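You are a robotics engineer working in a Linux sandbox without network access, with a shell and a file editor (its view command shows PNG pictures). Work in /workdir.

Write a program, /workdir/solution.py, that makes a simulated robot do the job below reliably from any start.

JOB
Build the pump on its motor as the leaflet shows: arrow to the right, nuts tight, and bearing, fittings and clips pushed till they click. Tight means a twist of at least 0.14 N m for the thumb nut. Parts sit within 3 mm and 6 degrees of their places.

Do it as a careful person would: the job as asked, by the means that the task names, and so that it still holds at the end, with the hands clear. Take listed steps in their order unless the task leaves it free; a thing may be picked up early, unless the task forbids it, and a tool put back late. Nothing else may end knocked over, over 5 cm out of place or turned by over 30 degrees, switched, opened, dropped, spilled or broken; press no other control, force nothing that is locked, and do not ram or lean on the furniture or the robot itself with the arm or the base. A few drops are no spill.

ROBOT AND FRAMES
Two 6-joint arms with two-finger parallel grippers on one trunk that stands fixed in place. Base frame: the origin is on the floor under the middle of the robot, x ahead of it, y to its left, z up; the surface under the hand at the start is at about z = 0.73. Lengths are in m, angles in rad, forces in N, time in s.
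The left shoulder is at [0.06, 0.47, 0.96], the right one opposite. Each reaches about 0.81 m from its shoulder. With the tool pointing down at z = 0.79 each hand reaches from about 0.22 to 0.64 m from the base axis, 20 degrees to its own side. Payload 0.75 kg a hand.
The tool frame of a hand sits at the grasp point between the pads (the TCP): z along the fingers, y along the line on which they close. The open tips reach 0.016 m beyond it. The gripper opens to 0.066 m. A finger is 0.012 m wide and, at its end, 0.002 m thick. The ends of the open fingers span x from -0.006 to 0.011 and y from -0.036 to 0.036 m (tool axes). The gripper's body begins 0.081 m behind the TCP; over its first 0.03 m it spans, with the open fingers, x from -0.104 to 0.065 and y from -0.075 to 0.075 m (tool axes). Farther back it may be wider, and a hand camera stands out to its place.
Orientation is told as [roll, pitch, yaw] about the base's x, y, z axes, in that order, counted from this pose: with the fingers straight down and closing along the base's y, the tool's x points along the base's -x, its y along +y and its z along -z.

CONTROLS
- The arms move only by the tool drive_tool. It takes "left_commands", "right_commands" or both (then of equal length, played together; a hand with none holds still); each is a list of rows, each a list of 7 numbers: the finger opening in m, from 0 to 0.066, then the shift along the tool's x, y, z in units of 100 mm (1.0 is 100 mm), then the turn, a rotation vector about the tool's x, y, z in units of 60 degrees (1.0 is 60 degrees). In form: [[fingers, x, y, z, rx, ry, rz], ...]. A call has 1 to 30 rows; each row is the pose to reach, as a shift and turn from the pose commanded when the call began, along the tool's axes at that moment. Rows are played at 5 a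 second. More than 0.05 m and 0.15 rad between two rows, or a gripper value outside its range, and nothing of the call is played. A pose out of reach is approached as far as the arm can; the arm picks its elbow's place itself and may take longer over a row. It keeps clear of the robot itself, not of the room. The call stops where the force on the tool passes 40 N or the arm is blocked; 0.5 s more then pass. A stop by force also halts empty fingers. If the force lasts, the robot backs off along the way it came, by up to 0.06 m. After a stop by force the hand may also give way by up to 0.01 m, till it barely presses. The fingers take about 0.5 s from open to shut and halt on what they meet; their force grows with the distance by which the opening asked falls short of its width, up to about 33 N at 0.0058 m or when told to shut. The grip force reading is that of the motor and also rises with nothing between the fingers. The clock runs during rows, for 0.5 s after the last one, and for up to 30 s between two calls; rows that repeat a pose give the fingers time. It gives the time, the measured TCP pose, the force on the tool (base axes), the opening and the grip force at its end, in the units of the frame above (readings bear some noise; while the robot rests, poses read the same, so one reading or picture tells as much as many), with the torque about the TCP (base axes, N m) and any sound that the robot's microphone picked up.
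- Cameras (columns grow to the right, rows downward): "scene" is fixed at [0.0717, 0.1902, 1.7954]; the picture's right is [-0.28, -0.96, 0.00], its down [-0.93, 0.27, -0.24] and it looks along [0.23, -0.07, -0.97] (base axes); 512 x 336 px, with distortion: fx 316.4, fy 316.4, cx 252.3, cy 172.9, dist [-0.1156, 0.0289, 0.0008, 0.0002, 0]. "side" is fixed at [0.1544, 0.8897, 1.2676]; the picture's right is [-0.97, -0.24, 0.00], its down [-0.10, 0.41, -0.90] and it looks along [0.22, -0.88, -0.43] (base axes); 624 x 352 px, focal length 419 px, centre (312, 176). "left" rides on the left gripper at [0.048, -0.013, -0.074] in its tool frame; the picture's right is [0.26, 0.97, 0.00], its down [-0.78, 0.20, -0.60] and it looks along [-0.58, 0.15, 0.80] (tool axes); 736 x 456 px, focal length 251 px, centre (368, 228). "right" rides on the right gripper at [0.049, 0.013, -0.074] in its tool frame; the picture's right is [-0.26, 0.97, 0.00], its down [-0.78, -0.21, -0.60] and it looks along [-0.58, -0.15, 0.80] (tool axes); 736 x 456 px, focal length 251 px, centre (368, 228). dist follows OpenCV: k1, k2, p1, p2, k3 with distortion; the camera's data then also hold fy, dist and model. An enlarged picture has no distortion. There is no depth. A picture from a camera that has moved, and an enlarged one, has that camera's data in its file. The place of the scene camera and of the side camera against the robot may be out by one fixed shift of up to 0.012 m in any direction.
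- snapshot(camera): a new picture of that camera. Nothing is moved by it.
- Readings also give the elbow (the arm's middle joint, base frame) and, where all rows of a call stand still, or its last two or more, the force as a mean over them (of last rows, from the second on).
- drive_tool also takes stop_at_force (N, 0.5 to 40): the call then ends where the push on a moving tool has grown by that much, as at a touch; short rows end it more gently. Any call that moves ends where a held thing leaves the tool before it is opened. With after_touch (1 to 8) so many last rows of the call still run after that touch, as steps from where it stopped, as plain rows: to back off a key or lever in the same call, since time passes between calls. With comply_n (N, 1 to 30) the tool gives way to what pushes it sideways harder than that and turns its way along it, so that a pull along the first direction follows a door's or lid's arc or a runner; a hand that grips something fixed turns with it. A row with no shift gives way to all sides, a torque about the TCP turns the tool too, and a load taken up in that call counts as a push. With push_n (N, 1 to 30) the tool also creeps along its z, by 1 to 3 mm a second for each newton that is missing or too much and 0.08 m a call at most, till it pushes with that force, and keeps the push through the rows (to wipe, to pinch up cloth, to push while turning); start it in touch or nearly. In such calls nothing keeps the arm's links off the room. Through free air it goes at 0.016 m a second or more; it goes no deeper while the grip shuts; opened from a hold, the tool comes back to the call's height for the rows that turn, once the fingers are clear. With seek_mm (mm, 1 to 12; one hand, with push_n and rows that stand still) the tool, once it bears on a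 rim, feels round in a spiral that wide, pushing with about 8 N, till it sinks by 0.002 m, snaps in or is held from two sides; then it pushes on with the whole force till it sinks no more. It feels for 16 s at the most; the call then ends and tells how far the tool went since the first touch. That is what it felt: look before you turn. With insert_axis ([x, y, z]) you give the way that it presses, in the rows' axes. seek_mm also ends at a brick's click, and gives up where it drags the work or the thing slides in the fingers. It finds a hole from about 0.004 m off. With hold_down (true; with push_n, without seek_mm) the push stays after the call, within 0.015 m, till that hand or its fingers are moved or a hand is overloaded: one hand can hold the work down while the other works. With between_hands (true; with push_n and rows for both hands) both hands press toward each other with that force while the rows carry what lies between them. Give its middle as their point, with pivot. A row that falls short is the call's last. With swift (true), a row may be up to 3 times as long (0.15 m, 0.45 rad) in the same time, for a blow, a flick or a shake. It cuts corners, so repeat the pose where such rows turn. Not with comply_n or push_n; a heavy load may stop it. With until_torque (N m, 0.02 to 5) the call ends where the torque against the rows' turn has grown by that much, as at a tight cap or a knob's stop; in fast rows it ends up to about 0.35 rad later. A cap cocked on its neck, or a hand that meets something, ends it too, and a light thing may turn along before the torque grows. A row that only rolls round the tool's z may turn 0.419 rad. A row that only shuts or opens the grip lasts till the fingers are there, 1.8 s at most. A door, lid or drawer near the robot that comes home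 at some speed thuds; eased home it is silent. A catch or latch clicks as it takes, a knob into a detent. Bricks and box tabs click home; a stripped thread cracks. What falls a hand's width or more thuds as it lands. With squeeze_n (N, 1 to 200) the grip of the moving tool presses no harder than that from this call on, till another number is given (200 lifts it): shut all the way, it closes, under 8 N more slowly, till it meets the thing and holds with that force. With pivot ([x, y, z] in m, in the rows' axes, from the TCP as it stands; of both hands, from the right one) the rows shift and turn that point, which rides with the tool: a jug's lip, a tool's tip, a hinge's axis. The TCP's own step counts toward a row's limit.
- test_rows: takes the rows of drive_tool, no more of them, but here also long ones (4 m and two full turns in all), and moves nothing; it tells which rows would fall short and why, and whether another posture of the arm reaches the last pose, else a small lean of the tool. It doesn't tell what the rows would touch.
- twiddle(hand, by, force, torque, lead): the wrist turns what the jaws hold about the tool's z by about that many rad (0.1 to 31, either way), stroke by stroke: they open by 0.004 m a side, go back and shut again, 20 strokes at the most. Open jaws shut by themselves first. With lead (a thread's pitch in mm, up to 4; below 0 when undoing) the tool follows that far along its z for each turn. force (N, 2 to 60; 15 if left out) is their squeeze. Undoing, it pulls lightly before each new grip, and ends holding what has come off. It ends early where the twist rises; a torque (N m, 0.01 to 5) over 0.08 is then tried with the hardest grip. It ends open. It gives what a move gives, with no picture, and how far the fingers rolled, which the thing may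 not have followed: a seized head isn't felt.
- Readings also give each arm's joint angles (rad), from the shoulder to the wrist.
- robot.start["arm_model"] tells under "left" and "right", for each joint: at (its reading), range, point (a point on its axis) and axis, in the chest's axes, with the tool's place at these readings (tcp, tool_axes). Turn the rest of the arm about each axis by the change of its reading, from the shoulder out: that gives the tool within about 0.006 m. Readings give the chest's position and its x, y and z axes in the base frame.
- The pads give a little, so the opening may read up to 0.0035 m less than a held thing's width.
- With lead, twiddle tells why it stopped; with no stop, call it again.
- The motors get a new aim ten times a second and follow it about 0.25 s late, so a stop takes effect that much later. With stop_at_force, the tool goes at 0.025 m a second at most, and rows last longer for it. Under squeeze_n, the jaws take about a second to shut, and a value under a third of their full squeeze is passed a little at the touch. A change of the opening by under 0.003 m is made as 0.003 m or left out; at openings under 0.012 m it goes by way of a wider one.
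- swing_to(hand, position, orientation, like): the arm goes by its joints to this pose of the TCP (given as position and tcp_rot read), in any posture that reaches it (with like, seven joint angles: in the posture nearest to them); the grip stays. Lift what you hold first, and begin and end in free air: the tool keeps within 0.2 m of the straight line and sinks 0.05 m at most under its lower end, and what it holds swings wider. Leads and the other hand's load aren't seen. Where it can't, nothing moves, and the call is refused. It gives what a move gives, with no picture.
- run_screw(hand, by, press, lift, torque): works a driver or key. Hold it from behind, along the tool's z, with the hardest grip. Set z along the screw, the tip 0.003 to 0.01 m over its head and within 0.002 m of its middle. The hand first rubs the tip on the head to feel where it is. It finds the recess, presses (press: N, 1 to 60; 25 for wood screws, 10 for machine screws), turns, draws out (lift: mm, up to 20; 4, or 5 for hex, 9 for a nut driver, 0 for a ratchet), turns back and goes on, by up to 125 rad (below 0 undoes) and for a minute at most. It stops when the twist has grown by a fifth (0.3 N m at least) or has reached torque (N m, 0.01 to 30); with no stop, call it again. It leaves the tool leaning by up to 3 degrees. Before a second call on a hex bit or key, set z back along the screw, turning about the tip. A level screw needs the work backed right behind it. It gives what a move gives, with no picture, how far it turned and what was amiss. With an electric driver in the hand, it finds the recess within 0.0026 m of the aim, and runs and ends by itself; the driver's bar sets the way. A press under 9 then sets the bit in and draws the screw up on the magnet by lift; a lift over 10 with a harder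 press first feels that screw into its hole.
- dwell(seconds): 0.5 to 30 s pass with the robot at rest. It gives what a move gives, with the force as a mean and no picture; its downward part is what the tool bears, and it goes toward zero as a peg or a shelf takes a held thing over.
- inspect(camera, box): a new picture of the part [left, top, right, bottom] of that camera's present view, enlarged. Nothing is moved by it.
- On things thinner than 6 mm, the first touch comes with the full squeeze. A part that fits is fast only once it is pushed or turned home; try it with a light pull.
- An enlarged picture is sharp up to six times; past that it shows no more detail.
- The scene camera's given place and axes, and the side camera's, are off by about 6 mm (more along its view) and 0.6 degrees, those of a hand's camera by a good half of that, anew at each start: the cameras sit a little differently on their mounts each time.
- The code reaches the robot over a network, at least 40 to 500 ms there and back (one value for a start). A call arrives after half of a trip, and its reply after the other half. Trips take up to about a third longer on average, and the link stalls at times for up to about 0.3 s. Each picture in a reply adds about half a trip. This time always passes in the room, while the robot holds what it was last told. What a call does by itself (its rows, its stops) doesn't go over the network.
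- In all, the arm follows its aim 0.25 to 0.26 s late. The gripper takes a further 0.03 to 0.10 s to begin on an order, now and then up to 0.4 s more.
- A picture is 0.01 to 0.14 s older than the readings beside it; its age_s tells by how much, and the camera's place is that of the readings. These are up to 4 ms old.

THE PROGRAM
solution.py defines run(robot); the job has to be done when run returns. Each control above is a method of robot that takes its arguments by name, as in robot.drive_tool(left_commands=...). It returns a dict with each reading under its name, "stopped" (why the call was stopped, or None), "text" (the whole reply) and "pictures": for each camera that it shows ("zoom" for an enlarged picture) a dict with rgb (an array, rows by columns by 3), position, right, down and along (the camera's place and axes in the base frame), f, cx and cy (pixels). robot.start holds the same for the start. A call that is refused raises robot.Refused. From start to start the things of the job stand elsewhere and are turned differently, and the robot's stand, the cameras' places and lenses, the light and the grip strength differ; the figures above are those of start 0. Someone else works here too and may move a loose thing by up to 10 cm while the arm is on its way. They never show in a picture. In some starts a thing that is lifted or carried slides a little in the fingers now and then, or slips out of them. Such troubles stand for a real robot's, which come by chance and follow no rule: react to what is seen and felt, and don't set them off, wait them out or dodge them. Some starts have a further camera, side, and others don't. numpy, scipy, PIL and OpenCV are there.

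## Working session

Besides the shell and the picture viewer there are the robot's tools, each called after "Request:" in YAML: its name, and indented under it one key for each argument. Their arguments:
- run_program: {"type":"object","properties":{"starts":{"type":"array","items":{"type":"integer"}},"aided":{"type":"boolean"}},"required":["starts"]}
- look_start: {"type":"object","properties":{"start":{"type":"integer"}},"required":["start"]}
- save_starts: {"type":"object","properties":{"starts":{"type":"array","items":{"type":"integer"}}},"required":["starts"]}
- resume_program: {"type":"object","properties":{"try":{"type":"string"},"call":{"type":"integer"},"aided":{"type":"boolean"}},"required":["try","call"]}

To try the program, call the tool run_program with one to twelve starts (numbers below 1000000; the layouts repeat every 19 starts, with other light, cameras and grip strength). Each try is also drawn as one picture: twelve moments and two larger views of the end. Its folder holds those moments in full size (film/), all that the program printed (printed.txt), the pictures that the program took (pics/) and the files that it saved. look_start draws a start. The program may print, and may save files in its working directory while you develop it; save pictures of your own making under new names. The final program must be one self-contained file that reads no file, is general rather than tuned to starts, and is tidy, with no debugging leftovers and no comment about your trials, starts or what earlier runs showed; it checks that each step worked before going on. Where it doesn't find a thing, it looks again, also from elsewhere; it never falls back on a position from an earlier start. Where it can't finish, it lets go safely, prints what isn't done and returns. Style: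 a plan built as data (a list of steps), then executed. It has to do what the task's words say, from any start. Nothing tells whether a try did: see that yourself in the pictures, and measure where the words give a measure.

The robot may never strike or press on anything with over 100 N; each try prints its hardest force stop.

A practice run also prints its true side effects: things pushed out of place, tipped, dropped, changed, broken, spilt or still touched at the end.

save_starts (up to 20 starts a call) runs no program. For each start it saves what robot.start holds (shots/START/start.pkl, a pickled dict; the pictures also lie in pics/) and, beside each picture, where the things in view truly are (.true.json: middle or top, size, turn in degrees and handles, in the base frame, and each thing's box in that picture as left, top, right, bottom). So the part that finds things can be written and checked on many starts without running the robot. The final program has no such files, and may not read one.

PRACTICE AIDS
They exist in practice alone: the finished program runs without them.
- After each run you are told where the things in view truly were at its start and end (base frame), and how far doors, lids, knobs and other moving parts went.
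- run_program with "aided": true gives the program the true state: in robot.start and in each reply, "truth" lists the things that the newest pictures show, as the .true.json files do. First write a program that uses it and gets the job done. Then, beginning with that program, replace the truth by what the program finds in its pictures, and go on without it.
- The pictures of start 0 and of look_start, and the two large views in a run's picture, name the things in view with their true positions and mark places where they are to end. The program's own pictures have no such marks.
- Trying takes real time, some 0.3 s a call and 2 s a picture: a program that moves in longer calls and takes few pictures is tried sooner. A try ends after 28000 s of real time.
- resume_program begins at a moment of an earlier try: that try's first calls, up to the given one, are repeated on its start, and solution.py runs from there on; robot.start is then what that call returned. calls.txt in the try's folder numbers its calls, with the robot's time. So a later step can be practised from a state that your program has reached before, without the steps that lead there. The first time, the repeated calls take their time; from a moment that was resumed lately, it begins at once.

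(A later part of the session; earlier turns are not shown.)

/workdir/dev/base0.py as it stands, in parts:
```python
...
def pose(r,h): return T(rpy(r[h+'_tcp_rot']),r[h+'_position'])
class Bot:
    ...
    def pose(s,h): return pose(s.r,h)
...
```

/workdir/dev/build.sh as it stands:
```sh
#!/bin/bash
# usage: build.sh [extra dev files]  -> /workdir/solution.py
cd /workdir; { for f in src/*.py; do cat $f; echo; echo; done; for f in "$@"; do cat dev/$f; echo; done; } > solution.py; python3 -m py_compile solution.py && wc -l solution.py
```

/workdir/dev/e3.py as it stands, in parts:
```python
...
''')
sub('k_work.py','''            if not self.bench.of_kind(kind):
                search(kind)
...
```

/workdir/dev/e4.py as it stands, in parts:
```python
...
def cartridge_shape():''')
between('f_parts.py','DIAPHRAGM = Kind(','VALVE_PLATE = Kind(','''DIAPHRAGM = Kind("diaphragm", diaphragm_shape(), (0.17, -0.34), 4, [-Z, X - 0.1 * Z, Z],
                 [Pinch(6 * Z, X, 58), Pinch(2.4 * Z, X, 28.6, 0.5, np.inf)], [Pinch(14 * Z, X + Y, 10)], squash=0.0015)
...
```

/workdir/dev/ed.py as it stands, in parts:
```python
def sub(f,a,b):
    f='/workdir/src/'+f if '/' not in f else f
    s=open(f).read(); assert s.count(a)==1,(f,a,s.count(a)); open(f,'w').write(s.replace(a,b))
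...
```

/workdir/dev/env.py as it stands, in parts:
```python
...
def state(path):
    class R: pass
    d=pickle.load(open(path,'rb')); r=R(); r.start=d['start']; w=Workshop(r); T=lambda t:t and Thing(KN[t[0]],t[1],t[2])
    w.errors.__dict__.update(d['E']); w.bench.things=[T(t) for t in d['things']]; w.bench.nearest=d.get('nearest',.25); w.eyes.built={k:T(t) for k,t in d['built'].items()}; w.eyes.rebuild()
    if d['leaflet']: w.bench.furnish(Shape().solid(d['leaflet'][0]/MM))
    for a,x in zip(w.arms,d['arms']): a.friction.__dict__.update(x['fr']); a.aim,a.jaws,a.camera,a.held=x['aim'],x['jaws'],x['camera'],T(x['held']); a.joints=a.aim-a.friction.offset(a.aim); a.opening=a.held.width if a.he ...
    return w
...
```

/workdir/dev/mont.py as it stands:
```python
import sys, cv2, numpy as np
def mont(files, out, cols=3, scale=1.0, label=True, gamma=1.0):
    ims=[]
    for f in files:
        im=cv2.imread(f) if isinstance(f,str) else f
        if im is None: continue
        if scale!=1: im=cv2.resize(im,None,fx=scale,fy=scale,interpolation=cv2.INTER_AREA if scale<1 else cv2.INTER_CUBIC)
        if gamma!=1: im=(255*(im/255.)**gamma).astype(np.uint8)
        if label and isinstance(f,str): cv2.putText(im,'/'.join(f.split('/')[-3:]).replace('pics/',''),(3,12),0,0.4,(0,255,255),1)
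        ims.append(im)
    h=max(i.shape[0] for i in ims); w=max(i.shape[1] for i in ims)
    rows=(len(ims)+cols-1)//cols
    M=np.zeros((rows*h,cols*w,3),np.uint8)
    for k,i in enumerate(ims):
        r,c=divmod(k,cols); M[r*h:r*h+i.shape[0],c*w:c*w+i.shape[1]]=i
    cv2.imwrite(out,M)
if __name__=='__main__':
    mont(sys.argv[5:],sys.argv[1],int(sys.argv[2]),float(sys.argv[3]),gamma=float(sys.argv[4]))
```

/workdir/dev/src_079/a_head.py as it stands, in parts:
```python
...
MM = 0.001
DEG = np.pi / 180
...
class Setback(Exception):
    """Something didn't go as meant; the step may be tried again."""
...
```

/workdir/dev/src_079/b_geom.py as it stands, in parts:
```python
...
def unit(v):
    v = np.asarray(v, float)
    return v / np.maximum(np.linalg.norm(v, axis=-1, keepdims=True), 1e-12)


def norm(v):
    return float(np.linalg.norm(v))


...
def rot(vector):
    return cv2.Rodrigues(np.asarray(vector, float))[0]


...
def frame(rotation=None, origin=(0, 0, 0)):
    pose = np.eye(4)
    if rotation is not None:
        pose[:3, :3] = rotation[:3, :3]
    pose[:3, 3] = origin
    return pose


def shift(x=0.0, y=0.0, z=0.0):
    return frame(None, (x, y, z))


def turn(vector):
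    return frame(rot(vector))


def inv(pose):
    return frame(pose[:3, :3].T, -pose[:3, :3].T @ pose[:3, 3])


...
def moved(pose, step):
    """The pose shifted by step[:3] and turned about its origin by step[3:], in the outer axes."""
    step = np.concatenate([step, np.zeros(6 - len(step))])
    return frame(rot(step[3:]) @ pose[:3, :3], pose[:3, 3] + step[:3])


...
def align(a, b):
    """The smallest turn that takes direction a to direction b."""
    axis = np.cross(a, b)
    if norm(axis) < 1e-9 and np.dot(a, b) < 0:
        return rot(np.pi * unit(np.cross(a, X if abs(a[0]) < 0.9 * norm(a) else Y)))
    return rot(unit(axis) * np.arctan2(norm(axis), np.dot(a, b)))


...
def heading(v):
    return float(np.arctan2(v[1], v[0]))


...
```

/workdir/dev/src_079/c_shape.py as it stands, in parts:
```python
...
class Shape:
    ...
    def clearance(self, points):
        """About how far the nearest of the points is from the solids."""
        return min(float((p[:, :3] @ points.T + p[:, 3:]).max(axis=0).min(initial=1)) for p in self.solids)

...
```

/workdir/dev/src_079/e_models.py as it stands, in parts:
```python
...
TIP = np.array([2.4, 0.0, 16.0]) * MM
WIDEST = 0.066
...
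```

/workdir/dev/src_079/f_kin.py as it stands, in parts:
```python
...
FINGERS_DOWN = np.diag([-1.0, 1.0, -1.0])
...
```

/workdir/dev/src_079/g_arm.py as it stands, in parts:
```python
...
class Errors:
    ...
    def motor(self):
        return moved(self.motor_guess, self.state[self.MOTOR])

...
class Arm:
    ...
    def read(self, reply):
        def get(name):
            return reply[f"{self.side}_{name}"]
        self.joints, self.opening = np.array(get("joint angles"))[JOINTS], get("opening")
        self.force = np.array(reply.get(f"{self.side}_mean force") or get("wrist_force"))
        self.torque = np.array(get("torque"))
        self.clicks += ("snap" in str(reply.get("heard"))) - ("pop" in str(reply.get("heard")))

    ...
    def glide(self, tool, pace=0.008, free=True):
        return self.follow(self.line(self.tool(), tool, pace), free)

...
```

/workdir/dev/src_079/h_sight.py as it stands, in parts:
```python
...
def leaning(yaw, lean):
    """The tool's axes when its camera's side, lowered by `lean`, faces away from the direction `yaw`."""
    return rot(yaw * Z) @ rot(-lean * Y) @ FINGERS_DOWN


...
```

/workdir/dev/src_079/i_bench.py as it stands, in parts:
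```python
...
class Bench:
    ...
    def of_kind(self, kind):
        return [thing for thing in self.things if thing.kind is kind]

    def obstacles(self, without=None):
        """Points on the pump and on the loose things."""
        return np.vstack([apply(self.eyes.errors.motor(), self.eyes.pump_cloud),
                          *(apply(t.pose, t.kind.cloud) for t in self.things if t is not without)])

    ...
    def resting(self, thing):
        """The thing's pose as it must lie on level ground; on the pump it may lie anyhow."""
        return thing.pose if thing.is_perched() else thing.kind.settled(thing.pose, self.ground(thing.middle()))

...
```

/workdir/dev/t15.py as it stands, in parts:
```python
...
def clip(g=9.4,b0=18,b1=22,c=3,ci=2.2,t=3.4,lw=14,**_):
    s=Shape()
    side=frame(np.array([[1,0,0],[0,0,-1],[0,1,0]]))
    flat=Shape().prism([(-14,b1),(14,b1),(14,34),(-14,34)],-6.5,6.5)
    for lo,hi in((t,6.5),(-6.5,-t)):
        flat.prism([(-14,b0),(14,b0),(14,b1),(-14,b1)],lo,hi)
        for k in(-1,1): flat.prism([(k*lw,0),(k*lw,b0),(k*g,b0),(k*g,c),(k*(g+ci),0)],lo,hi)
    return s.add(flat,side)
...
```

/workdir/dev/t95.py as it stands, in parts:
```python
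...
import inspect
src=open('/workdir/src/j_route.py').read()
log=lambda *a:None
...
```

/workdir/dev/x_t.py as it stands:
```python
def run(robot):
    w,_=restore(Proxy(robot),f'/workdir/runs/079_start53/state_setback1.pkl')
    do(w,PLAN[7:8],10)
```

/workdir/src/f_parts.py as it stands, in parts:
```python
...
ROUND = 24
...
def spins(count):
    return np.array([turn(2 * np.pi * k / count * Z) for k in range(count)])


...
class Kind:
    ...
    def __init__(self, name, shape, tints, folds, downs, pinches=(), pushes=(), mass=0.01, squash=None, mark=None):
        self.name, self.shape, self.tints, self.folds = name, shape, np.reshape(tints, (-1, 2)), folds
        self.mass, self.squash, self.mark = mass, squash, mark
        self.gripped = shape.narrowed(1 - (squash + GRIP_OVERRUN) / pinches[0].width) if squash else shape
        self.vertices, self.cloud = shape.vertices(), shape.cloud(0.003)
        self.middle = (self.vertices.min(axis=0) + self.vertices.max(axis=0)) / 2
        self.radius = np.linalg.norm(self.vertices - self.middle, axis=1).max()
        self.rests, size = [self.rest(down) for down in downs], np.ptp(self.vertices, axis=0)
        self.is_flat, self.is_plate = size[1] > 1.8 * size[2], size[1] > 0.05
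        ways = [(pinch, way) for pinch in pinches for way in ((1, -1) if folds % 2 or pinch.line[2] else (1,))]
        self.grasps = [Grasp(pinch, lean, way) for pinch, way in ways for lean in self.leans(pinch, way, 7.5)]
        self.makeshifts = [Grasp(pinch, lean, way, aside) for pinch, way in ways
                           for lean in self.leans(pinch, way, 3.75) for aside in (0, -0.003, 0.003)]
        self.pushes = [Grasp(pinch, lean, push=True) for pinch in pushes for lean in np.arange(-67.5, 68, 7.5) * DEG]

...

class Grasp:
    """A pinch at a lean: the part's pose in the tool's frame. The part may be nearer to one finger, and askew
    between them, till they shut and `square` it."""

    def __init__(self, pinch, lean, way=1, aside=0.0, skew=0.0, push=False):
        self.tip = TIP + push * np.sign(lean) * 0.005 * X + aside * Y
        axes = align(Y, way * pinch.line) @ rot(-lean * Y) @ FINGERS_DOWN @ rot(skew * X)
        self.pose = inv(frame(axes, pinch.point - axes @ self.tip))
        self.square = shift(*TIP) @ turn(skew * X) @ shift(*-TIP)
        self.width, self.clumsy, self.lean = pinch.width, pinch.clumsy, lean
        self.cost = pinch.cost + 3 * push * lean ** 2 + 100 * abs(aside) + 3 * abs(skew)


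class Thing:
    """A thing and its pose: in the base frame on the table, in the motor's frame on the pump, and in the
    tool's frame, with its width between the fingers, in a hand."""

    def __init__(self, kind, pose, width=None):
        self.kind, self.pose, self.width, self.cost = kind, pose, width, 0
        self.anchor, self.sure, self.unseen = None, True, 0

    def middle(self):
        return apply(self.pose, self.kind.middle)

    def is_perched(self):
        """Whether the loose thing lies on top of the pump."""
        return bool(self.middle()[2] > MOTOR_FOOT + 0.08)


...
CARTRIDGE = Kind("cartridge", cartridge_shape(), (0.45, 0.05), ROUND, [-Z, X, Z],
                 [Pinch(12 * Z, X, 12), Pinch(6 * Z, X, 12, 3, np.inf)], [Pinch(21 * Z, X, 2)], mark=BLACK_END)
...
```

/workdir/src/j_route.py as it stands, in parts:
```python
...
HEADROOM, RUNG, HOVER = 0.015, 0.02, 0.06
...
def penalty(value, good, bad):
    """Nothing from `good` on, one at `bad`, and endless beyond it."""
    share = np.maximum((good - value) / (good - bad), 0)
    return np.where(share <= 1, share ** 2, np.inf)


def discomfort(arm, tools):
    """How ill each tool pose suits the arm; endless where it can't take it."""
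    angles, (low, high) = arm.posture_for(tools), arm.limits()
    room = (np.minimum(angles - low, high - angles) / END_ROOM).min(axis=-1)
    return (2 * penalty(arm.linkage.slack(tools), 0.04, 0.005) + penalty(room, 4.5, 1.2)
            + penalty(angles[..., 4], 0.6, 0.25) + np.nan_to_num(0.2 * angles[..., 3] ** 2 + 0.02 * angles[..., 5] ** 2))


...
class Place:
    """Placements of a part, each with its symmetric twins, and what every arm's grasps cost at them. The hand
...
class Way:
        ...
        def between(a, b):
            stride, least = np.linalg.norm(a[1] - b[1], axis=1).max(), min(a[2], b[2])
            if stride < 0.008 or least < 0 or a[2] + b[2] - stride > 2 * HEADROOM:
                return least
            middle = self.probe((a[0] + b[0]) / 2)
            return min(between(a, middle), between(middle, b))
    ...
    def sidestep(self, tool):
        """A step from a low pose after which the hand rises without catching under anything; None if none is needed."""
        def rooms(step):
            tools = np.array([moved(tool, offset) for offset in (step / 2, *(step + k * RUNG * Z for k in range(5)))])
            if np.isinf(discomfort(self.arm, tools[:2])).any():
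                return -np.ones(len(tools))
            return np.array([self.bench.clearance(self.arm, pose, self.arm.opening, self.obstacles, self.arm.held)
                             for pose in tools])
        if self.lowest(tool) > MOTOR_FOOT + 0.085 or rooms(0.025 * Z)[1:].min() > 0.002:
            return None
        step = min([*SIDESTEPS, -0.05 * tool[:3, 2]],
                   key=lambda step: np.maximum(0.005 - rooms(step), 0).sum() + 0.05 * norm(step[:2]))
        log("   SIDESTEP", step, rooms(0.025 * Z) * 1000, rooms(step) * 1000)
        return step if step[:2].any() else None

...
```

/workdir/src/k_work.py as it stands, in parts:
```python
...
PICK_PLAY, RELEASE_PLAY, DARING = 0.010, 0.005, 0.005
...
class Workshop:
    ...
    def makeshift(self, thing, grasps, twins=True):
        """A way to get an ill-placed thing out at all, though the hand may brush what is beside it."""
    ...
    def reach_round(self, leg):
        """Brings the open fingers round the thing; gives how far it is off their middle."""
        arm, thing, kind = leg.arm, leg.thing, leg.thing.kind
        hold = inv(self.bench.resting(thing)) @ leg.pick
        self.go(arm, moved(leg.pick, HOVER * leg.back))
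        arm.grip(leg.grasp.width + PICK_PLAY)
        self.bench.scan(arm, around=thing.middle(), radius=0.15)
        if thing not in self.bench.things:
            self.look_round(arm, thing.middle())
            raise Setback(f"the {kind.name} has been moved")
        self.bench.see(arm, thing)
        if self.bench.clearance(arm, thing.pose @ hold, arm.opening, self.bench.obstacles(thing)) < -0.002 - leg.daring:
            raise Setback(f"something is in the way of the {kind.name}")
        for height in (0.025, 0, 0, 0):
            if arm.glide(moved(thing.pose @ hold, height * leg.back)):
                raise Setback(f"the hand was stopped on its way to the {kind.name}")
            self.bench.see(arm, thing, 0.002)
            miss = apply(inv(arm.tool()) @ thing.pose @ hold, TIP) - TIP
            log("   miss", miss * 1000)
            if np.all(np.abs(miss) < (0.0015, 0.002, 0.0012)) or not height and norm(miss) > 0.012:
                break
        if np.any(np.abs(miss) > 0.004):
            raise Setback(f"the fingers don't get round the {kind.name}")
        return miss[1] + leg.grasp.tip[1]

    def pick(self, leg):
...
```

```bash
cd /workdir && cat src/c_shape.py | sed -n 1,154p | grep -n "def clearance" -A16; cat > dev/t101.py <<'E'
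exec(open('/workdir/dev/env.py').read())
w=state(f'/workdir/runs/079_start53/state_setback1.pkl'); th=min(w.bench.of_kind(CARTRIDGE),key=lambda t:norm(t.middle()[:2]-(.544,-.166)))
M=w.errors.motor(); print((inv(M)@th.pose)[:3,3]*1000, heading(M[:3,0])/DEG)
arm=w.arms[1]; ob=w.bench.obstacles(th); P=w.bench.resting(th); c=P[:3,3]
out=unit((c-M[:3,3])*(1,1,0))
res=[]
for z in (12,14,15.5):
  for skew in (0,10,20):
    best=[]
    for l in np.arange(15,76,7.5):
      for hd in np.arange(-90,1,7.5):
        axes=leaning(hd*DEG,l*DEG); s=np.sign(axes[:,1]@out)
        for sk in ({skew,-skew}):
          A=axes@rot(sk*DEG*X)
          tool=frame(A,c+z*MM*Z-A@TIP)
          d=discomfort(arm,tool)
          if not np.isfinite(d): continue
          # needed outward shift, fingers 1.5 mm off
          for k in np.arange(-3,12,.5):
            if w.bench.clearance(arm,moved(tool,s*k*MM*A[:,1]),.015,ob)>0: break
          best.append((k,round(float(d),2),l,hd,sk))
    best.sort(); print(z,skew,[tuple(float(x) for x in b) for b in best[:5]])
E
time python3 dev/t101.py
```

```text
138:    def clearance(self, points):
139-        """About how far the nearest of the points is from the solids."""
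140-        return min(float((p[:, :3] @ points.T + p[:, 3:]).max(axis=0).min(initial=1)) for p in self.solids)
141-
142-    def vertices(self):
143-        return np.vstack(self.hulls)
144-
145-    def cloud(self, spacing):
146-        """Points spread over the solids' faces, corners first."""
147-        points = list(self.hulls)
148-        for hull in self.hulls:
149-            for triangle in hull[ConvexHull(hull).simplices]:
150-                count = int(np.ptp(triangle, axis=0).max() / spacing * 1.5) + 1
151-                a, b = np.triu_indices(count + 1)
152-                points.append(np.column_stack([a, b - a, count - b]) @ triangle / count)
153-        points = np.vstack(points)
154-        return points[np.unique(np.floor(points / spacing) @ (1, 2 ** 12, 2 ** 24), return_index=True)[1]]
[33.274 34.798  7.249] -0.40838995706289993
12 0 [(3.5, 1.08, 45.0, -52.5, 0.0), (4.5, 0.35, 52.5, -45.0, 0.0), (7.5, 0.29, 52.5, -37.5, 0.0), (7.5, 0.35, 60.0, -37.5, 0.0), (10.5, 0.34, 52.5, -30.0, 0.0)]
12 10 [(3.0, 0.94, 45.0, -37.5, 10.0), (4.5, 1.64, 45.0, -67.5, -10.0), (5.0, 0.83, 52.5, -60.0, -10.0), (5.5, 0.23, 45.0, -60.0, -10.0), (5.5, 0.27, 52.5, -30.0, 10.0)]
12 20 [(4.0, 1.19, 52.5, -22.5, 20.0), (7.0, 0.28, 52.5, -15.0, 20.0), (11.0, 0.33, 52.5, -7.5, 20.0), (11.5, 0.04, 15.0, 0.0, -20.0), (11.5, 0.09, 15.0, -7.5, -20.0)]
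14 0 [(3.0, 0.99, 45.0, -52.5, 0.0), (4.0, 0.32, 52.5, -45.0, 0.0), (4.0, 1.3, 60.0, -45.0, 0.0), (4.5, 0.22, 45.0, -45.0, 0.0), (6.5, 0.29, 52.5, -37.5, 0.0)]
14 10 [(3.0, 0.86, 45.0, -37.5, 10.0), (3.5, 1.53, 45.0, -67.5, -10.0), (4.0, 0.75, 52.5, -60.0, -10.0), (4.5, 0.23, 45.0, -60.0, -10.0), (5.0, 0.27, 52.5, -30.0, 10.0)]
14 20 [(3.5, 1.08, 52.5, -22.5, 20.0), (7.0, 0.28, 52.5, -15.0, 20.0), (10.5, 0.32, 52.5, -7.5, 20.0), (11.5, 0.04, 15.0, 0.0, -20.0), (11.5, 0.09, 15.0, -7.5, -20.0)]
15.5 0 [(2.5, 0.93, 45.0, -52.5, 0.0), (3.5, 1.21, 60.0, -45.0, 0.0), (4.0, 0.22, 45.0, -45.0, 0.0), (4.0, 0.3, 52.5, -45.0, 0.0), (6.5, 0.29, 52.5, -37.5, 0.0)]
15.5 10 [(2.5, 0.8, 45.0, -37.5, 10.0), (3.0, 1.44, 45.0, -67.5, -10.0), (3.5, 0.69, 52.5, -60.0, -10.0), (4.0, 0.23, 45.0, -60.0, -10.0), (5.0, 0.27, 52.5, -30.0, 10.0)]
15.5 20 [(3.5, 1.0, 52.5, -22.5, 20.0), (7.0, 0.28, 52.5, -15.0, 20.0), (10.5, 0.32, 52.5, -7.5, 20.0), (11.5, 0.04, 15.0, 0.0, -20.0), (11.5, 0.08, 15.0, -7.5, -20.0)]
real	1m30.334s
user	1m30.534s
sys	0m0.060s
```

```bash
cd /workdir && PYTHONPATH=. python3 - <<'E'
from dev.ed import *
sub('f_parts.py','for aside in (0, -0.003, 0.003)]','for aside in (0, -0.004, 0.004)]')
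between('f_parts.py','class Grasp:','class Thing:','''class Grasp:
    """A pinch at a lean: the part's pose in the tool's frame. The part may be nearer to one finger till they shut."""

    def __init__(self, pinch, lean, way=1, aside=0.0, push=False):
        self.tip = TIP + push * np.sign(lean) * 0.005 * X + aside * Y
        axes = align(Y, way * pinch.line) @ rot(-lean * Y) @ FINGERS_DOWN
        self.pose = inv(frame(axes, pinch.point - axes @ self.tip))
        self.width, self.clumsy, self.lean = pinch.width, pinch.clumsy, lean
        self.cost = pinch.cost + 3 * push * lean ** 2 + 50 * abs(aside)


''')
sub('j_route.py','rooms(0.025 * Z)[1:].min() > 0.002:','rooms(0.025 * Z)[1:].min() > 0.004:')
sub('j_route.py','np.maximum(0.005 - rooms(step), 0)','np.maximum(0.006 - rooms(step), 0)')
sub('k_work.py','''        if np.any(np.abs(miss) > 0.004):
            raise Setback(f"the fingers don't get round''','''        if np.any(np.abs(miss) > 0.004):
            arm.glide(moved(arm.tool(), HOVER * leg.back))
            raise Setback(f"the fingers don't get round''')
E
cat dev/ed.py; sed -n '/^class Grasp/,/^class Thing/p' src/f_parts.py
cat > dev/t102.py <<'E'
exec(open('/workdir/dev/env.py').read())
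w=state(f'/workdir/runs/079_start53/state_setback1.pkl'); th=min(w.bench.of_kind(CARTRIDGE),key=lambda t:norm(t.middle()[:2]-(.544,-.166)))
P0=th.pose.copy()
for yaw in (0,5,10):
    th.pose=P0@turn(yaw*DEG*Z); w.bench.shunned=[]
    for k in range(3):
        t=time.time(); leg=w.makeshift(th,CARTRIDGE.makeshifts); ob=w.bench.obstacles(th)
        for s in np.arange(-3,12,.5):
            if w.bench.clearance(leg.arm,moved(leg.pick,s*MM*leg.pick[:3,1]),.022,ob)>0: break
        print(yaw,round(time.time()-t),leg.arm.side,round(heading(leg.pick[:3,2])/DEG),round(leg.grasp.lean/DEG),leg.grasp.tip[1],round(inv(leg.grasp.pose)[2,3]*1000),'shift',s,[round(float(1000*w.bench.clearance(leg.arm,moved(leg.pick,d*leg.back+h*Z),.022,ob)),1) for d,h in [(0,0),(.01,0),(.02,0),(.04,0),(.06,0),(.06,.05)]],discomfort(leg.arm,leg.pick).round(2))
        w.bench.shunned.append(leg.pick)
E
python3 dev/t102.py
```

```text
def sub(f,a,b):
    f='/workdir/src/'+f if '/' not in f else f
    s=open(f).read(); assert s.count(a)==1,(f,a,s.count(a)); open(f,'w').write(s.replace(a,b))
def between(f,a,b,new):
    f='/workdir/src/'+f if '/' not in f else f
    s=open(f).read(); i=s.index(a); j=s.index(b,i+1) if b else len(s); open(f,'w').write(s[:i]+new+s[j:])
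class Grasp:
    """A pinch at a lean: the part's pose in the tool's frame. The part may be nearer to one finger till they shut."""

    def __init__(self, pinch, lean, way=1, aside=0.0, push=False):
        self.tip = TIP + push * np.sign(lean) * 0.005 * X + aside * Y
        axes = align(Y, way * pinch.line) @ rot(-lean * Y) @ FINGERS_DOWN
        self.pose = inv(frame(axes, pinch.point - axes @ self.tip))
        self.width, self.clumsy, self.lean = pinch.width, pinch.clumsy, lean
        self.cost = pinch.cost + 3 * push * lean ** 2 + 50 * abs(aside)


class Thing:
0 7 right -43 49 0.0 24 shift 9.0 [-3.4, -2.1, 0.4, 10.9, 18.4, 18.9] 0.25
0 7 right -43 49 0.0 24 shift 9.0 [-3.4, -2.1, 0.4, 10.9, 18.4, 18.9] 0.25
0 7 right -43 49 0.0 24 shift 9.0 [-3.4, -2.1, 0.4, 10.9, 18.4, 18.9] 0.25
5 7 right -53 45 0.004 25 shift 11.0 [-3.4, -2.0, 0.4, 11.8, 19.2, 19.8] 0.77
5 8 right -53 45 0.004 25 shift 11.0 [-3.4, -2.0, 0.4, 11.8, 19.2, 19.8] 0.77
5 8 right -53 45 0.004 25 shift 11.0 [-3.4, -2.0, 0.4, 11.8, 19.2, 19.8] 0.77
10 8 right -48 45 -0.004 25 shift 4.0 [-3.2, 0.7, 4.9, 14.1, 21.6, 21.4] 0.36
10 8 right -48 45 -0.004 25 shift 4.0 [-3.2, 0.7, 4.9, 14.1, 21.6, 21.4] 0.36
10 8 right -48 -49 0.004 21 shift 11.5 [-3.2, 0.3, 4.9, 15.8, 19.0, 22.0] 0.97
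```

```bash
cd /workdir && PYTHONPATH=. python3 - <<'E'
from dev.ed import *
between('j_route.py','        tool, width, room = self.tools','        self.best[stance] = self.cost','''        tool, width, squeezes = self.tools[g, m, s], self.grasps[g].width, []
        lift = -HOVER * tool[:3, 2] if self.lift is None else self.lift
        approach = [*(lift * k / 3 for k in range(4)), *(lift + 0.025 * k * Z for k in range(1, 5))]
        for offset, play in [(0 * Z, -0.002), *((offset, self.play) for offset in approach)]:
            if np.isfinite(squeezes).all():
                room = self.bench.clearance(self.arms[a], moved(tool, offset), min(width + play, WIDEST),
                                            self.clouds[without])
                squeezes.append(penalty(room, 0.005, 0.0003 - self.daring))
        self.cost[a, g, m, s] += (2 + 2000 * self.daring) * (sum if self.daring else max)(squeezes)
''')
E
python3 dev/t102.py
```

```text
0 7 right -43 49 -0.004 24 shift 5.0 [-3.9, -0.2, 3.9, 13.7, 20.9, 20.8] 0.24
0 8 right -43 49 -0.004 24 shift 5.0 [-3.9, -0.2, 3.9, 13.7, 20.9, 20.8] 0.24
0 8 right -43 49 -0.004 24 shift 5.0 [-3.9, -0.2, 3.9, 13.7, 20.9, 20.8] 0.24
5 8 right -53 45 0.0 25 shift 7.0 [-3.8, -1.6, 3.4, 13.9, 21.3, 21.2] 1.31
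5 8 right -53 45 0.0 25 shift 7.0 [-3.8, -1.6, 3.4, 13.9, 21.3, 21.2] 1.31
5 8 right -53 45 0.0 25 shift 7.0 [-3.8, -1.6, 3.4, 13.9, 21.3, 21.2] 1.31
10 8 right -48 49 -0.004 24 shift 3.5 [-3.2, 0.8, 4.9, 15.7, 23.2, 22.6] 0.74
10 8 right -48 49 -0.004 24 shift 3.5 [-3.2, 0.8, 4.9, 15.7, 23.2, 22.6] 0.74
10 8 right -48 49 -0.004 24 shift 3.5 [-3.2, 0.8, 4.9, 15.7, 23.2, 22.6] 0.74
```

```bash
cd /workdir && PYTHONPATH=. python3 - <<'E'
from dev.ed import *
between('k_work.py','        choice = Place(self.bench, self.arms, thing.kind, [self.bench.resting(thing)],','        if choice is None:','''        poses = self.bench.resting(thing) @ spins(2 * ROUND)[:1 + (thing.kind.folds == ROUND)]
        choice = Place(self.bench, self.arms, thing.kind, poses, HOVER * Z if thing.is_perched() else None, PICK_PLAY,
                       [thing] * len(poses), grasps, daring=DARING, twins=twins).choice()
''')
E
sed -i 's/for k in range(3)/for k in range(1)/; s/for yaw in (0,5,10)/for yaw in (0,2.5,5)/' dev/t102.py; python3 dev/t102.py; dev/build.sh hook.py x_a.py x_t.py
```

```text
0 14 right -51 45 -0.004 25 shift 3.5 [-2.8, 1.2, 5.4, 15.0, 22.7, 22.2] 0.94
2.5 15 right -48 49 -0.004 24 shift 3.5 [-3.2, 0.8, 4.9, 15.7, 23.2, 22.6] 0.74
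5 14 right -46 49 -0.004 24 shift 4.0 [-3.3, 0.3, 4.4, 14.7, 22.1, 21.7] 0.3
2654 solution.py
```

Request:
resume_program:
  try: "079_start53"
  call: 441
  aided: true

```text
start 53: the program ran to its end; ended at 784 s after 75 calls; force stops 0; side effects: none; picture: runs/083_start53/film.png
truly, at the start (base frame, m): bearing housing middle [0.333, -0.119, 0.741], turned 80.0 degrees; pump diaphragm middle [0.654, -0.39, 0.735], turned -88.0 degrees; valve plate middle [0.667, 0.196, 0.736], turned 155.0 degrees; valve cartridge middle [0.36, -0.024, 0.739], turned -173.0 degrees; valve cartridge middle [0.544, -0.166, 0.749], turned 5.0 degrees; valve cartridge middle [0.441, -0.101, 0.739], turned -62.0 degrees; valve cartridge middle [0.324, 0.156, 0.739], turned -132.0 degrees; pump cover middle [0.391, -0.562, 0.745], turned -124.0 degrees; drive bearing middle [0.302, -0.048, 0.737], turned 118.0 degrees; thumb nut middle [0.36, -0.259, 0.737], turned 48.0 degrees; thumb nut middle [0.326, -0.385, 0.737], turned 95.0 degrees; thumb nut middle [0.613, -0.307, 0.737], turned 62.0 degrees; thumb nut middle [0.551, -0.357, 0.737], turned -125.0 degrees; port fitting middle [0.437, 0.215, 0.742], turned 90.0 degrees; port clip middle [0.5, -0.374, 0.737], turned -22.0 degrees; port fitting middle [0.407, -0.379, 0.742], turned 115.0 degrees
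truly, at the end (base frame, m): bearing housing middle [0.51, -0.2, 0.833], turned 90.0 degrees; pump diaphragm middle [0.51, -0.2, 0.842], turned -90.0 degrees; valve plate middle [0.51, -0.2, 0.854], turned 89.0 degrees; valve cartridge middle [0.526, -0.2, 0.861], turned -130.0 degrees; valve cartridge middle [0.493, -0.2, 0.861], turned -20.0 degrees; valve cartridge middle [0.51, -0.185, 0.863], turned -92.0 degrees; valve cartridge middle [0.509, -0.216, 0.861], turned 179.0 degrees; pump cover middle [0.391, -0.562, 0.745], turned -124.0 degrees; thumb nut middle [0.36, -0.259, 0.737], turned 48.0 degrees; thumb nut middle [0.326, -0.385, 0.737], turned 95.0 degrees; thumb nut middle [0.613, -0.307, 0.737], turned 62.0 degrees; thumb nut middle [0.551, -0.357, 0.737], turned -125.0 degrees; port fitting middle [0.437, 0.215, 0.742], turned 90.0 degrees; port clip middle [0.5, -0.374, 0.737], turned -22.0 degrees; port fitting middle [0.407, -0.379, 0.742], turned 115.0 degrees; port clip middle [0.576, -0.489, 0.737], turned -128.0 degrees
```

```bash
cd /workdir && grep -v "mark\|patch\|scan\|sight\|   \[" runs/083_start53/out.txt | cut -c1-170 | head -70
```

```text
[441 0s] STEP cartridge 4
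[441 17s] LEG cartridge right 45 True 0.0 [ 541.99 -164.61  748.55] 0.005
[441 18s]    SIDESTEP [0.   0.01 0.03] [1.47 1.51 1.16 0.67 0.78 2.45] [ 7.01 13.14 12.61 12.3  12.49 15.59]
[446 33s] bearing 2 s=0.30 z=2.3 n=155 [ 603.16 -295.88  733.07]
[447 34s] cartridge 3 s=0.30 z=0.8 n=73 [ 586.71 -268.07  728.31]
[448 35s] cartridge 4 s=0.35 z=1.9 n=42 [ 592.73 -306.6   741.88]
[449 36s] cartridge 5 s=0.25 z=1.4 n=69 [ 578.42 -252.56  733.42]
[452 39s]    miss [ 0.44  3.42 23.33]
[454 41s]    miss [-3.85 -1.16  4.22]
[456 42s]    miss [-3.87 -1.04  4.16]
[458 44s]    miss [-3.82 -1.03  4.11]
[459 45s] SETBACK the fingers don't get round the cartridge
[460 46s] zoom 11 setback
[460 46s] SAVED setback1 call 460 clock None
[461 65s] LEG cartridge right 45 True 0.0 [ 542.99 -165.71  748.89] 0.005
[465 76s] cartridge 13 s=0.33 z=1.2 n=53 [ 596.41 -270.93  738.28]
[466 77s] cartridge 14 s=0.42 z=0.6 n=44 [ 599.72 -279.84  736.15]
[467 78s] cartridge 15 s=0.30 z=1.1 n=66 [ 582.63 -261.35  730.9 ]
[470 81s]    miss [-1.42  0.34 22.6 ]
[472 83s]    miss [ 0.84 -1.4   3.19]
[474 85s]    miss [ 1.02 -1.2   2.71]
[476 86s]    miss [ 1.95 -1.02  1.11]
[477 87s]    grip 0.0107
[477 88s]    SIDESTEP [0.   0.01 0.03] [3.92 3.02 1.98 1.56 2.   4.53] [ 6.61 12.48 13.06 10.82  8.88  9.36]
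[480 94s] load 21 s=0.65 z=2.0 n=113 [12.19 -0.5  25.91]
[480 94s]    held [-0.62  4.61  0.34  1.11 -1.36 -1.06] [ 1.3   3.5   1.43  1.42 -1.32 -1.37]
[482 99s] load 22 s=0.67 z=0.4 n=85 [12.11 -0.5  26.02]
[482 99s]    J [ 1.2 -3.1 52.2 -0.3  0.2 -0. ] F [-1. -1. -1.] [([0.525, -0.201, 0.861], -129.0, 0), ([0.495, -0.203, 0.914], -20.0, 1), ([0.509, -0.185, 0.863], -92.0, 1
[484 101s] load 24 s=0.67 z=0.4 n=83 [12.1  -0.52 26.03]
[484 101s]    J [ 1.5  0.2 57.1  0.3 -0.2 -0. ] F [ 3.  2. -0.] [([0.525, -0.201, 0.861], -129.0, 0), ([0.495, -0.2, 0.918], -20.0, 2), ([0.509, -0.185, 0.863], -92.0, 1)
[486 104s] load 26 s=0.69 z=0.7 n=45 [12.15 -0.7  25.96]
[486 104s]    J [ 0.8 -1.1 14.9 -0.2  0.1 -0. ] F [2. 2. 0.] [([0.525, -0.201, 0.861], -129.0, 0), ([0.494, -0.201, 0.876], -20.0, 2), ([0.509, -0.185, 0.863], -92.0, 1),
[488 106s] load 28 s=0.71 z=0.2 n=31 [12.1  -0.54 26.01]
[488 106s]    J [-0.7 -1.4 13.6 -0.2 -0.3  0. ] F [ 0.  0. -0.] [([0.525, -0.201, 0.861], -129.0, 0), ([0.493, -0.202, 0.875], -20.0, 2), ([0.509, -0.185, 0.863], -92.0, 
[490 108s] load 30 s=0.71 z=0.2 n=32 [12.09 -0.51 26.02]
[490 108s]    J [-0.7  0.2 14.2 -0.2  0.1 -0. ] F [-2. -2. -0.] [([0.525, -0.201, 0.861], -129.0, 0), ([0.493, -0.2, 0.876], -20.0, 2), ([0.509, -0.185, 0.863], -92.0, 1)
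[492 114s] load 32 s=0.62 z=0.2 n=27 [12.17 -0.55 25.96]
[492 114s]    J [ 0.2  0.2  6.   0.2 -0.   0. ] F [-1. -2.  1.] [([0.526, -0.2, 0.861], -130.0, 0), ([0.494, -0.199, 0.867], -20.0, 2), ([0.509, -0.184, 0.863], -93.0, 1)
[494 120s] load 34 s=0.60 z=0.4 n=29 [12.18 -0.61 25.94]
[494 120s]    J [ 0.7  0.2  4.1 -0.2 -0.  -0. ] F [1. 2. 6.] [([0.526, -0.2, 0.861], -129.0, 0), ([0.494, -0.199, 0.865], -20.0, 2), ([0.509, -0.184, 0.863], -93.0, 1), (
[497 124s]    CHECK cartridge 4 [ 0.33 -0.2   3.26  0.39  0.66  0.  ]
[497 126s]    PUSH right 0.0 0.002
[502 134s]    tip [1.01 1.24 3.42]
[504 135s]    tip [0.21 0.46 0.7 ]
[509 146s]    pushed 4 [ 0.05  0.05 -4.16]
[511 153s]    pushed 8 [ 0.37 -0.06 -7.66]
[515 159s]    CHECK cartridge 4 [-0.23 -0.24 -1.    0.08 -0.39 -0.  ]
[516 159s] zoom 46 done
[516 159s] SAVED cartridge_4 call 516 clock None
```

```bash
cd /workdir && PYTHONPATH=. python3 - <<'E'
from dev.ed import *
sub('k_work.py','''        for height in (0.025, 0, 0, 0):
            if arm.glide(moved(thing.pose @ hold, height * leg.back)):''','''        trim = np.zeros(3)
        for height in (0.025, 0, 0, 0):
            if arm.glide(moved(thing.pose @ hold @ shift(*trim), height * leg.back)):''')
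sub('k_work.py','''not height and norm(miss) > 0.012:
                break
''','''not height and norm(miss) > 0.012:
                break
            if leg.daring and not height:
                trim = np.clip(trim + 0.7 * miss * (1, 0, 1), -leg.daring, leg.daring)
''')
E
dev/build.sh hook.py x_a.py x_t.py
```

```text
2657 solution.py
```

Request:
resume_program:
  try: "079_start53"
  call: 441
  aided: true

```text
start 53: the program ran to its end; ended at 748 s after 55 calls; force stops 0; side effects: none; picture: runs/084_start53/film.png
truly, at the start (base frame, m): bearing housing middle [0.333, -0.119, 0.741], turned 80.0 degrees; pump diaphragm middle [0.654, -0.39, 0.735], turned -88.0 degrees; valve plate middle [0.667, 0.196, 0.736], turned 155.0 degrees; valve cartridge middle [0.36, -0.024, 0.739], turned -173.0 degrees; valve cartridge middle [0.544, -0.166, 0.749], turned 5.0 degrees; valve cartridge middle [0.441, -0.101, 0.739], turned -62.0 degrees; valve cartridge middle [0.324, 0.156, 0.739], turned -132.0 degrees; pump cover middle [0.391, -0.562, 0.745], turned -124.0 degrees; drive bearing middle [0.302, -0.048, 0.737], turned 118.0 degrees; thumb nut middle [0.36, -0.259, 0.737], turned 48.0 degrees; thumb nut middle [0.326, -0.385, 0.737], turned 95.0 degrees; thumb nut middle [0.613, -0.307, 0.737], turned 62.0 degrees; thumb nut middle [0.551, -0.357, 0.737], turned -125.0 degrees; port fitting middle [0.437, 0.215, 0.742], turned 90.0 degrees; port clip middle [0.5, -0.374, 0.737], turned -22.0 degrees; port fitting middle [0.407, -0.379, 0.742], turned 115.0 degrees
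truly, at the end (base frame, m): bearing housing middle [0.511, -0.2, 0.833], turned 90.0 degrees; pump diaphragm middle [0.511, -0.2, 0.842], turned -90.0 degrees; valve plate middle [0.511, -0.199, 0.854], turned 90.0 degrees; valve cartridge middle [0.527, -0.2, 0.861], turned -129.0 degrees; valve cartridge middle [0.495, -0.2, 0.862], turned 129.0 degrees; valve cartridge middle [0.51, -0.184, 0.863], turned -92.0 degrees; valve cartridge middle [0.511, -0.215, 0.861], turned 180.0 degrees; pump cover middle [0.391, -0.562, 0.745], turned -124.0 degrees; thumb nut middle [0.36, -0.259, 0.737], turned 48.0 degrees; thumb nut middle [0.326, -0.385, 0.737], turned 95.0 degrees; thumb nut middle [0.613, -0.307, 0.737], turned 62.0 degrees; thumb nut middle [0.551, -0.357, 0.737], turned -125.0 degrees; port fitting middle [0.437, 0.215, 0.742], turned 90.0 degrees; port clip middle [0.5, -0.374, 0.737], turned -22.0 degrees; port fitting middle [0.407, -0.379, 0.742], turned 115.0 degrees; port clip middle [0.576, -0.489, 0.737], turned -128.0 degrees
```

```bash
cd /workdir && dev/build.sh hook.py x_a.py x_full.py && rm -rf dev/src_085 && cp -r src dev/src_085 && cat dev/x_full.py dev/x_a.py
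```

```text
2656 solution.py
def run(robot):
    w=begin(robot); do(w,PLAN,10); w.persist(w.stand_down,patience=3); zoom(w,'end')
def do(w,steps,tries=6):
    for step in steps:
        log('STEP',step.name); j=step.joint(w,step)
        try: w.persist(j.work,j.recover,tries)
        except Setback as e: log('FAILED',e); return
        zoom(w,'done'); save(w,step.name.replace(' ','_'))
    return True
def begin(robot):
    w=Workshop(Proxy(robot)); w.persist(w.calibrate); w.persist(w.survey); check_things(w.bench.things); save(w,'survey'); return w
def other_views(w,arm,point,tag,looks=((0,.9,.17),(.7,.8,.17),(-.6,.7,.18)),r=.045,own=True):
    o=w.arms[arm is w.arms[0]]; V=[]
    pts=point+np.array([(x,y,z) for x in(-1,1) for y in(-1,1) for z in(-1,1)])*r*.6
    if own: v=arm.look(pts,.003); V.append(pack(v.placed(inv(w.errors.motor())@arm.tool()@v.pose)))
    for yaw,lean,d in looks:
        axes=leaning(heading(point-o.linkage.shoulder)+yaw*o.outward,lean); ray=axes@o.camera[:3,:3]@unit([0,-.42,1])
        try: travel(w.bench,o,within_reach(o,frame(axes,point-ray*d-axes@o.camera[:3,3])))
        except Setback as e: log(e); continue
        v=o.look(pts,.003); V.append(pack(v.placed(inv(w.errors.motor())@o.tool()@v.pose)))
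    pickle.dump((V,arm.held and inv(w.errors.motor())@arm.tool()@arm.held.pose),open(f'views_{tag}.pkl','wb')); w.park(o)
```

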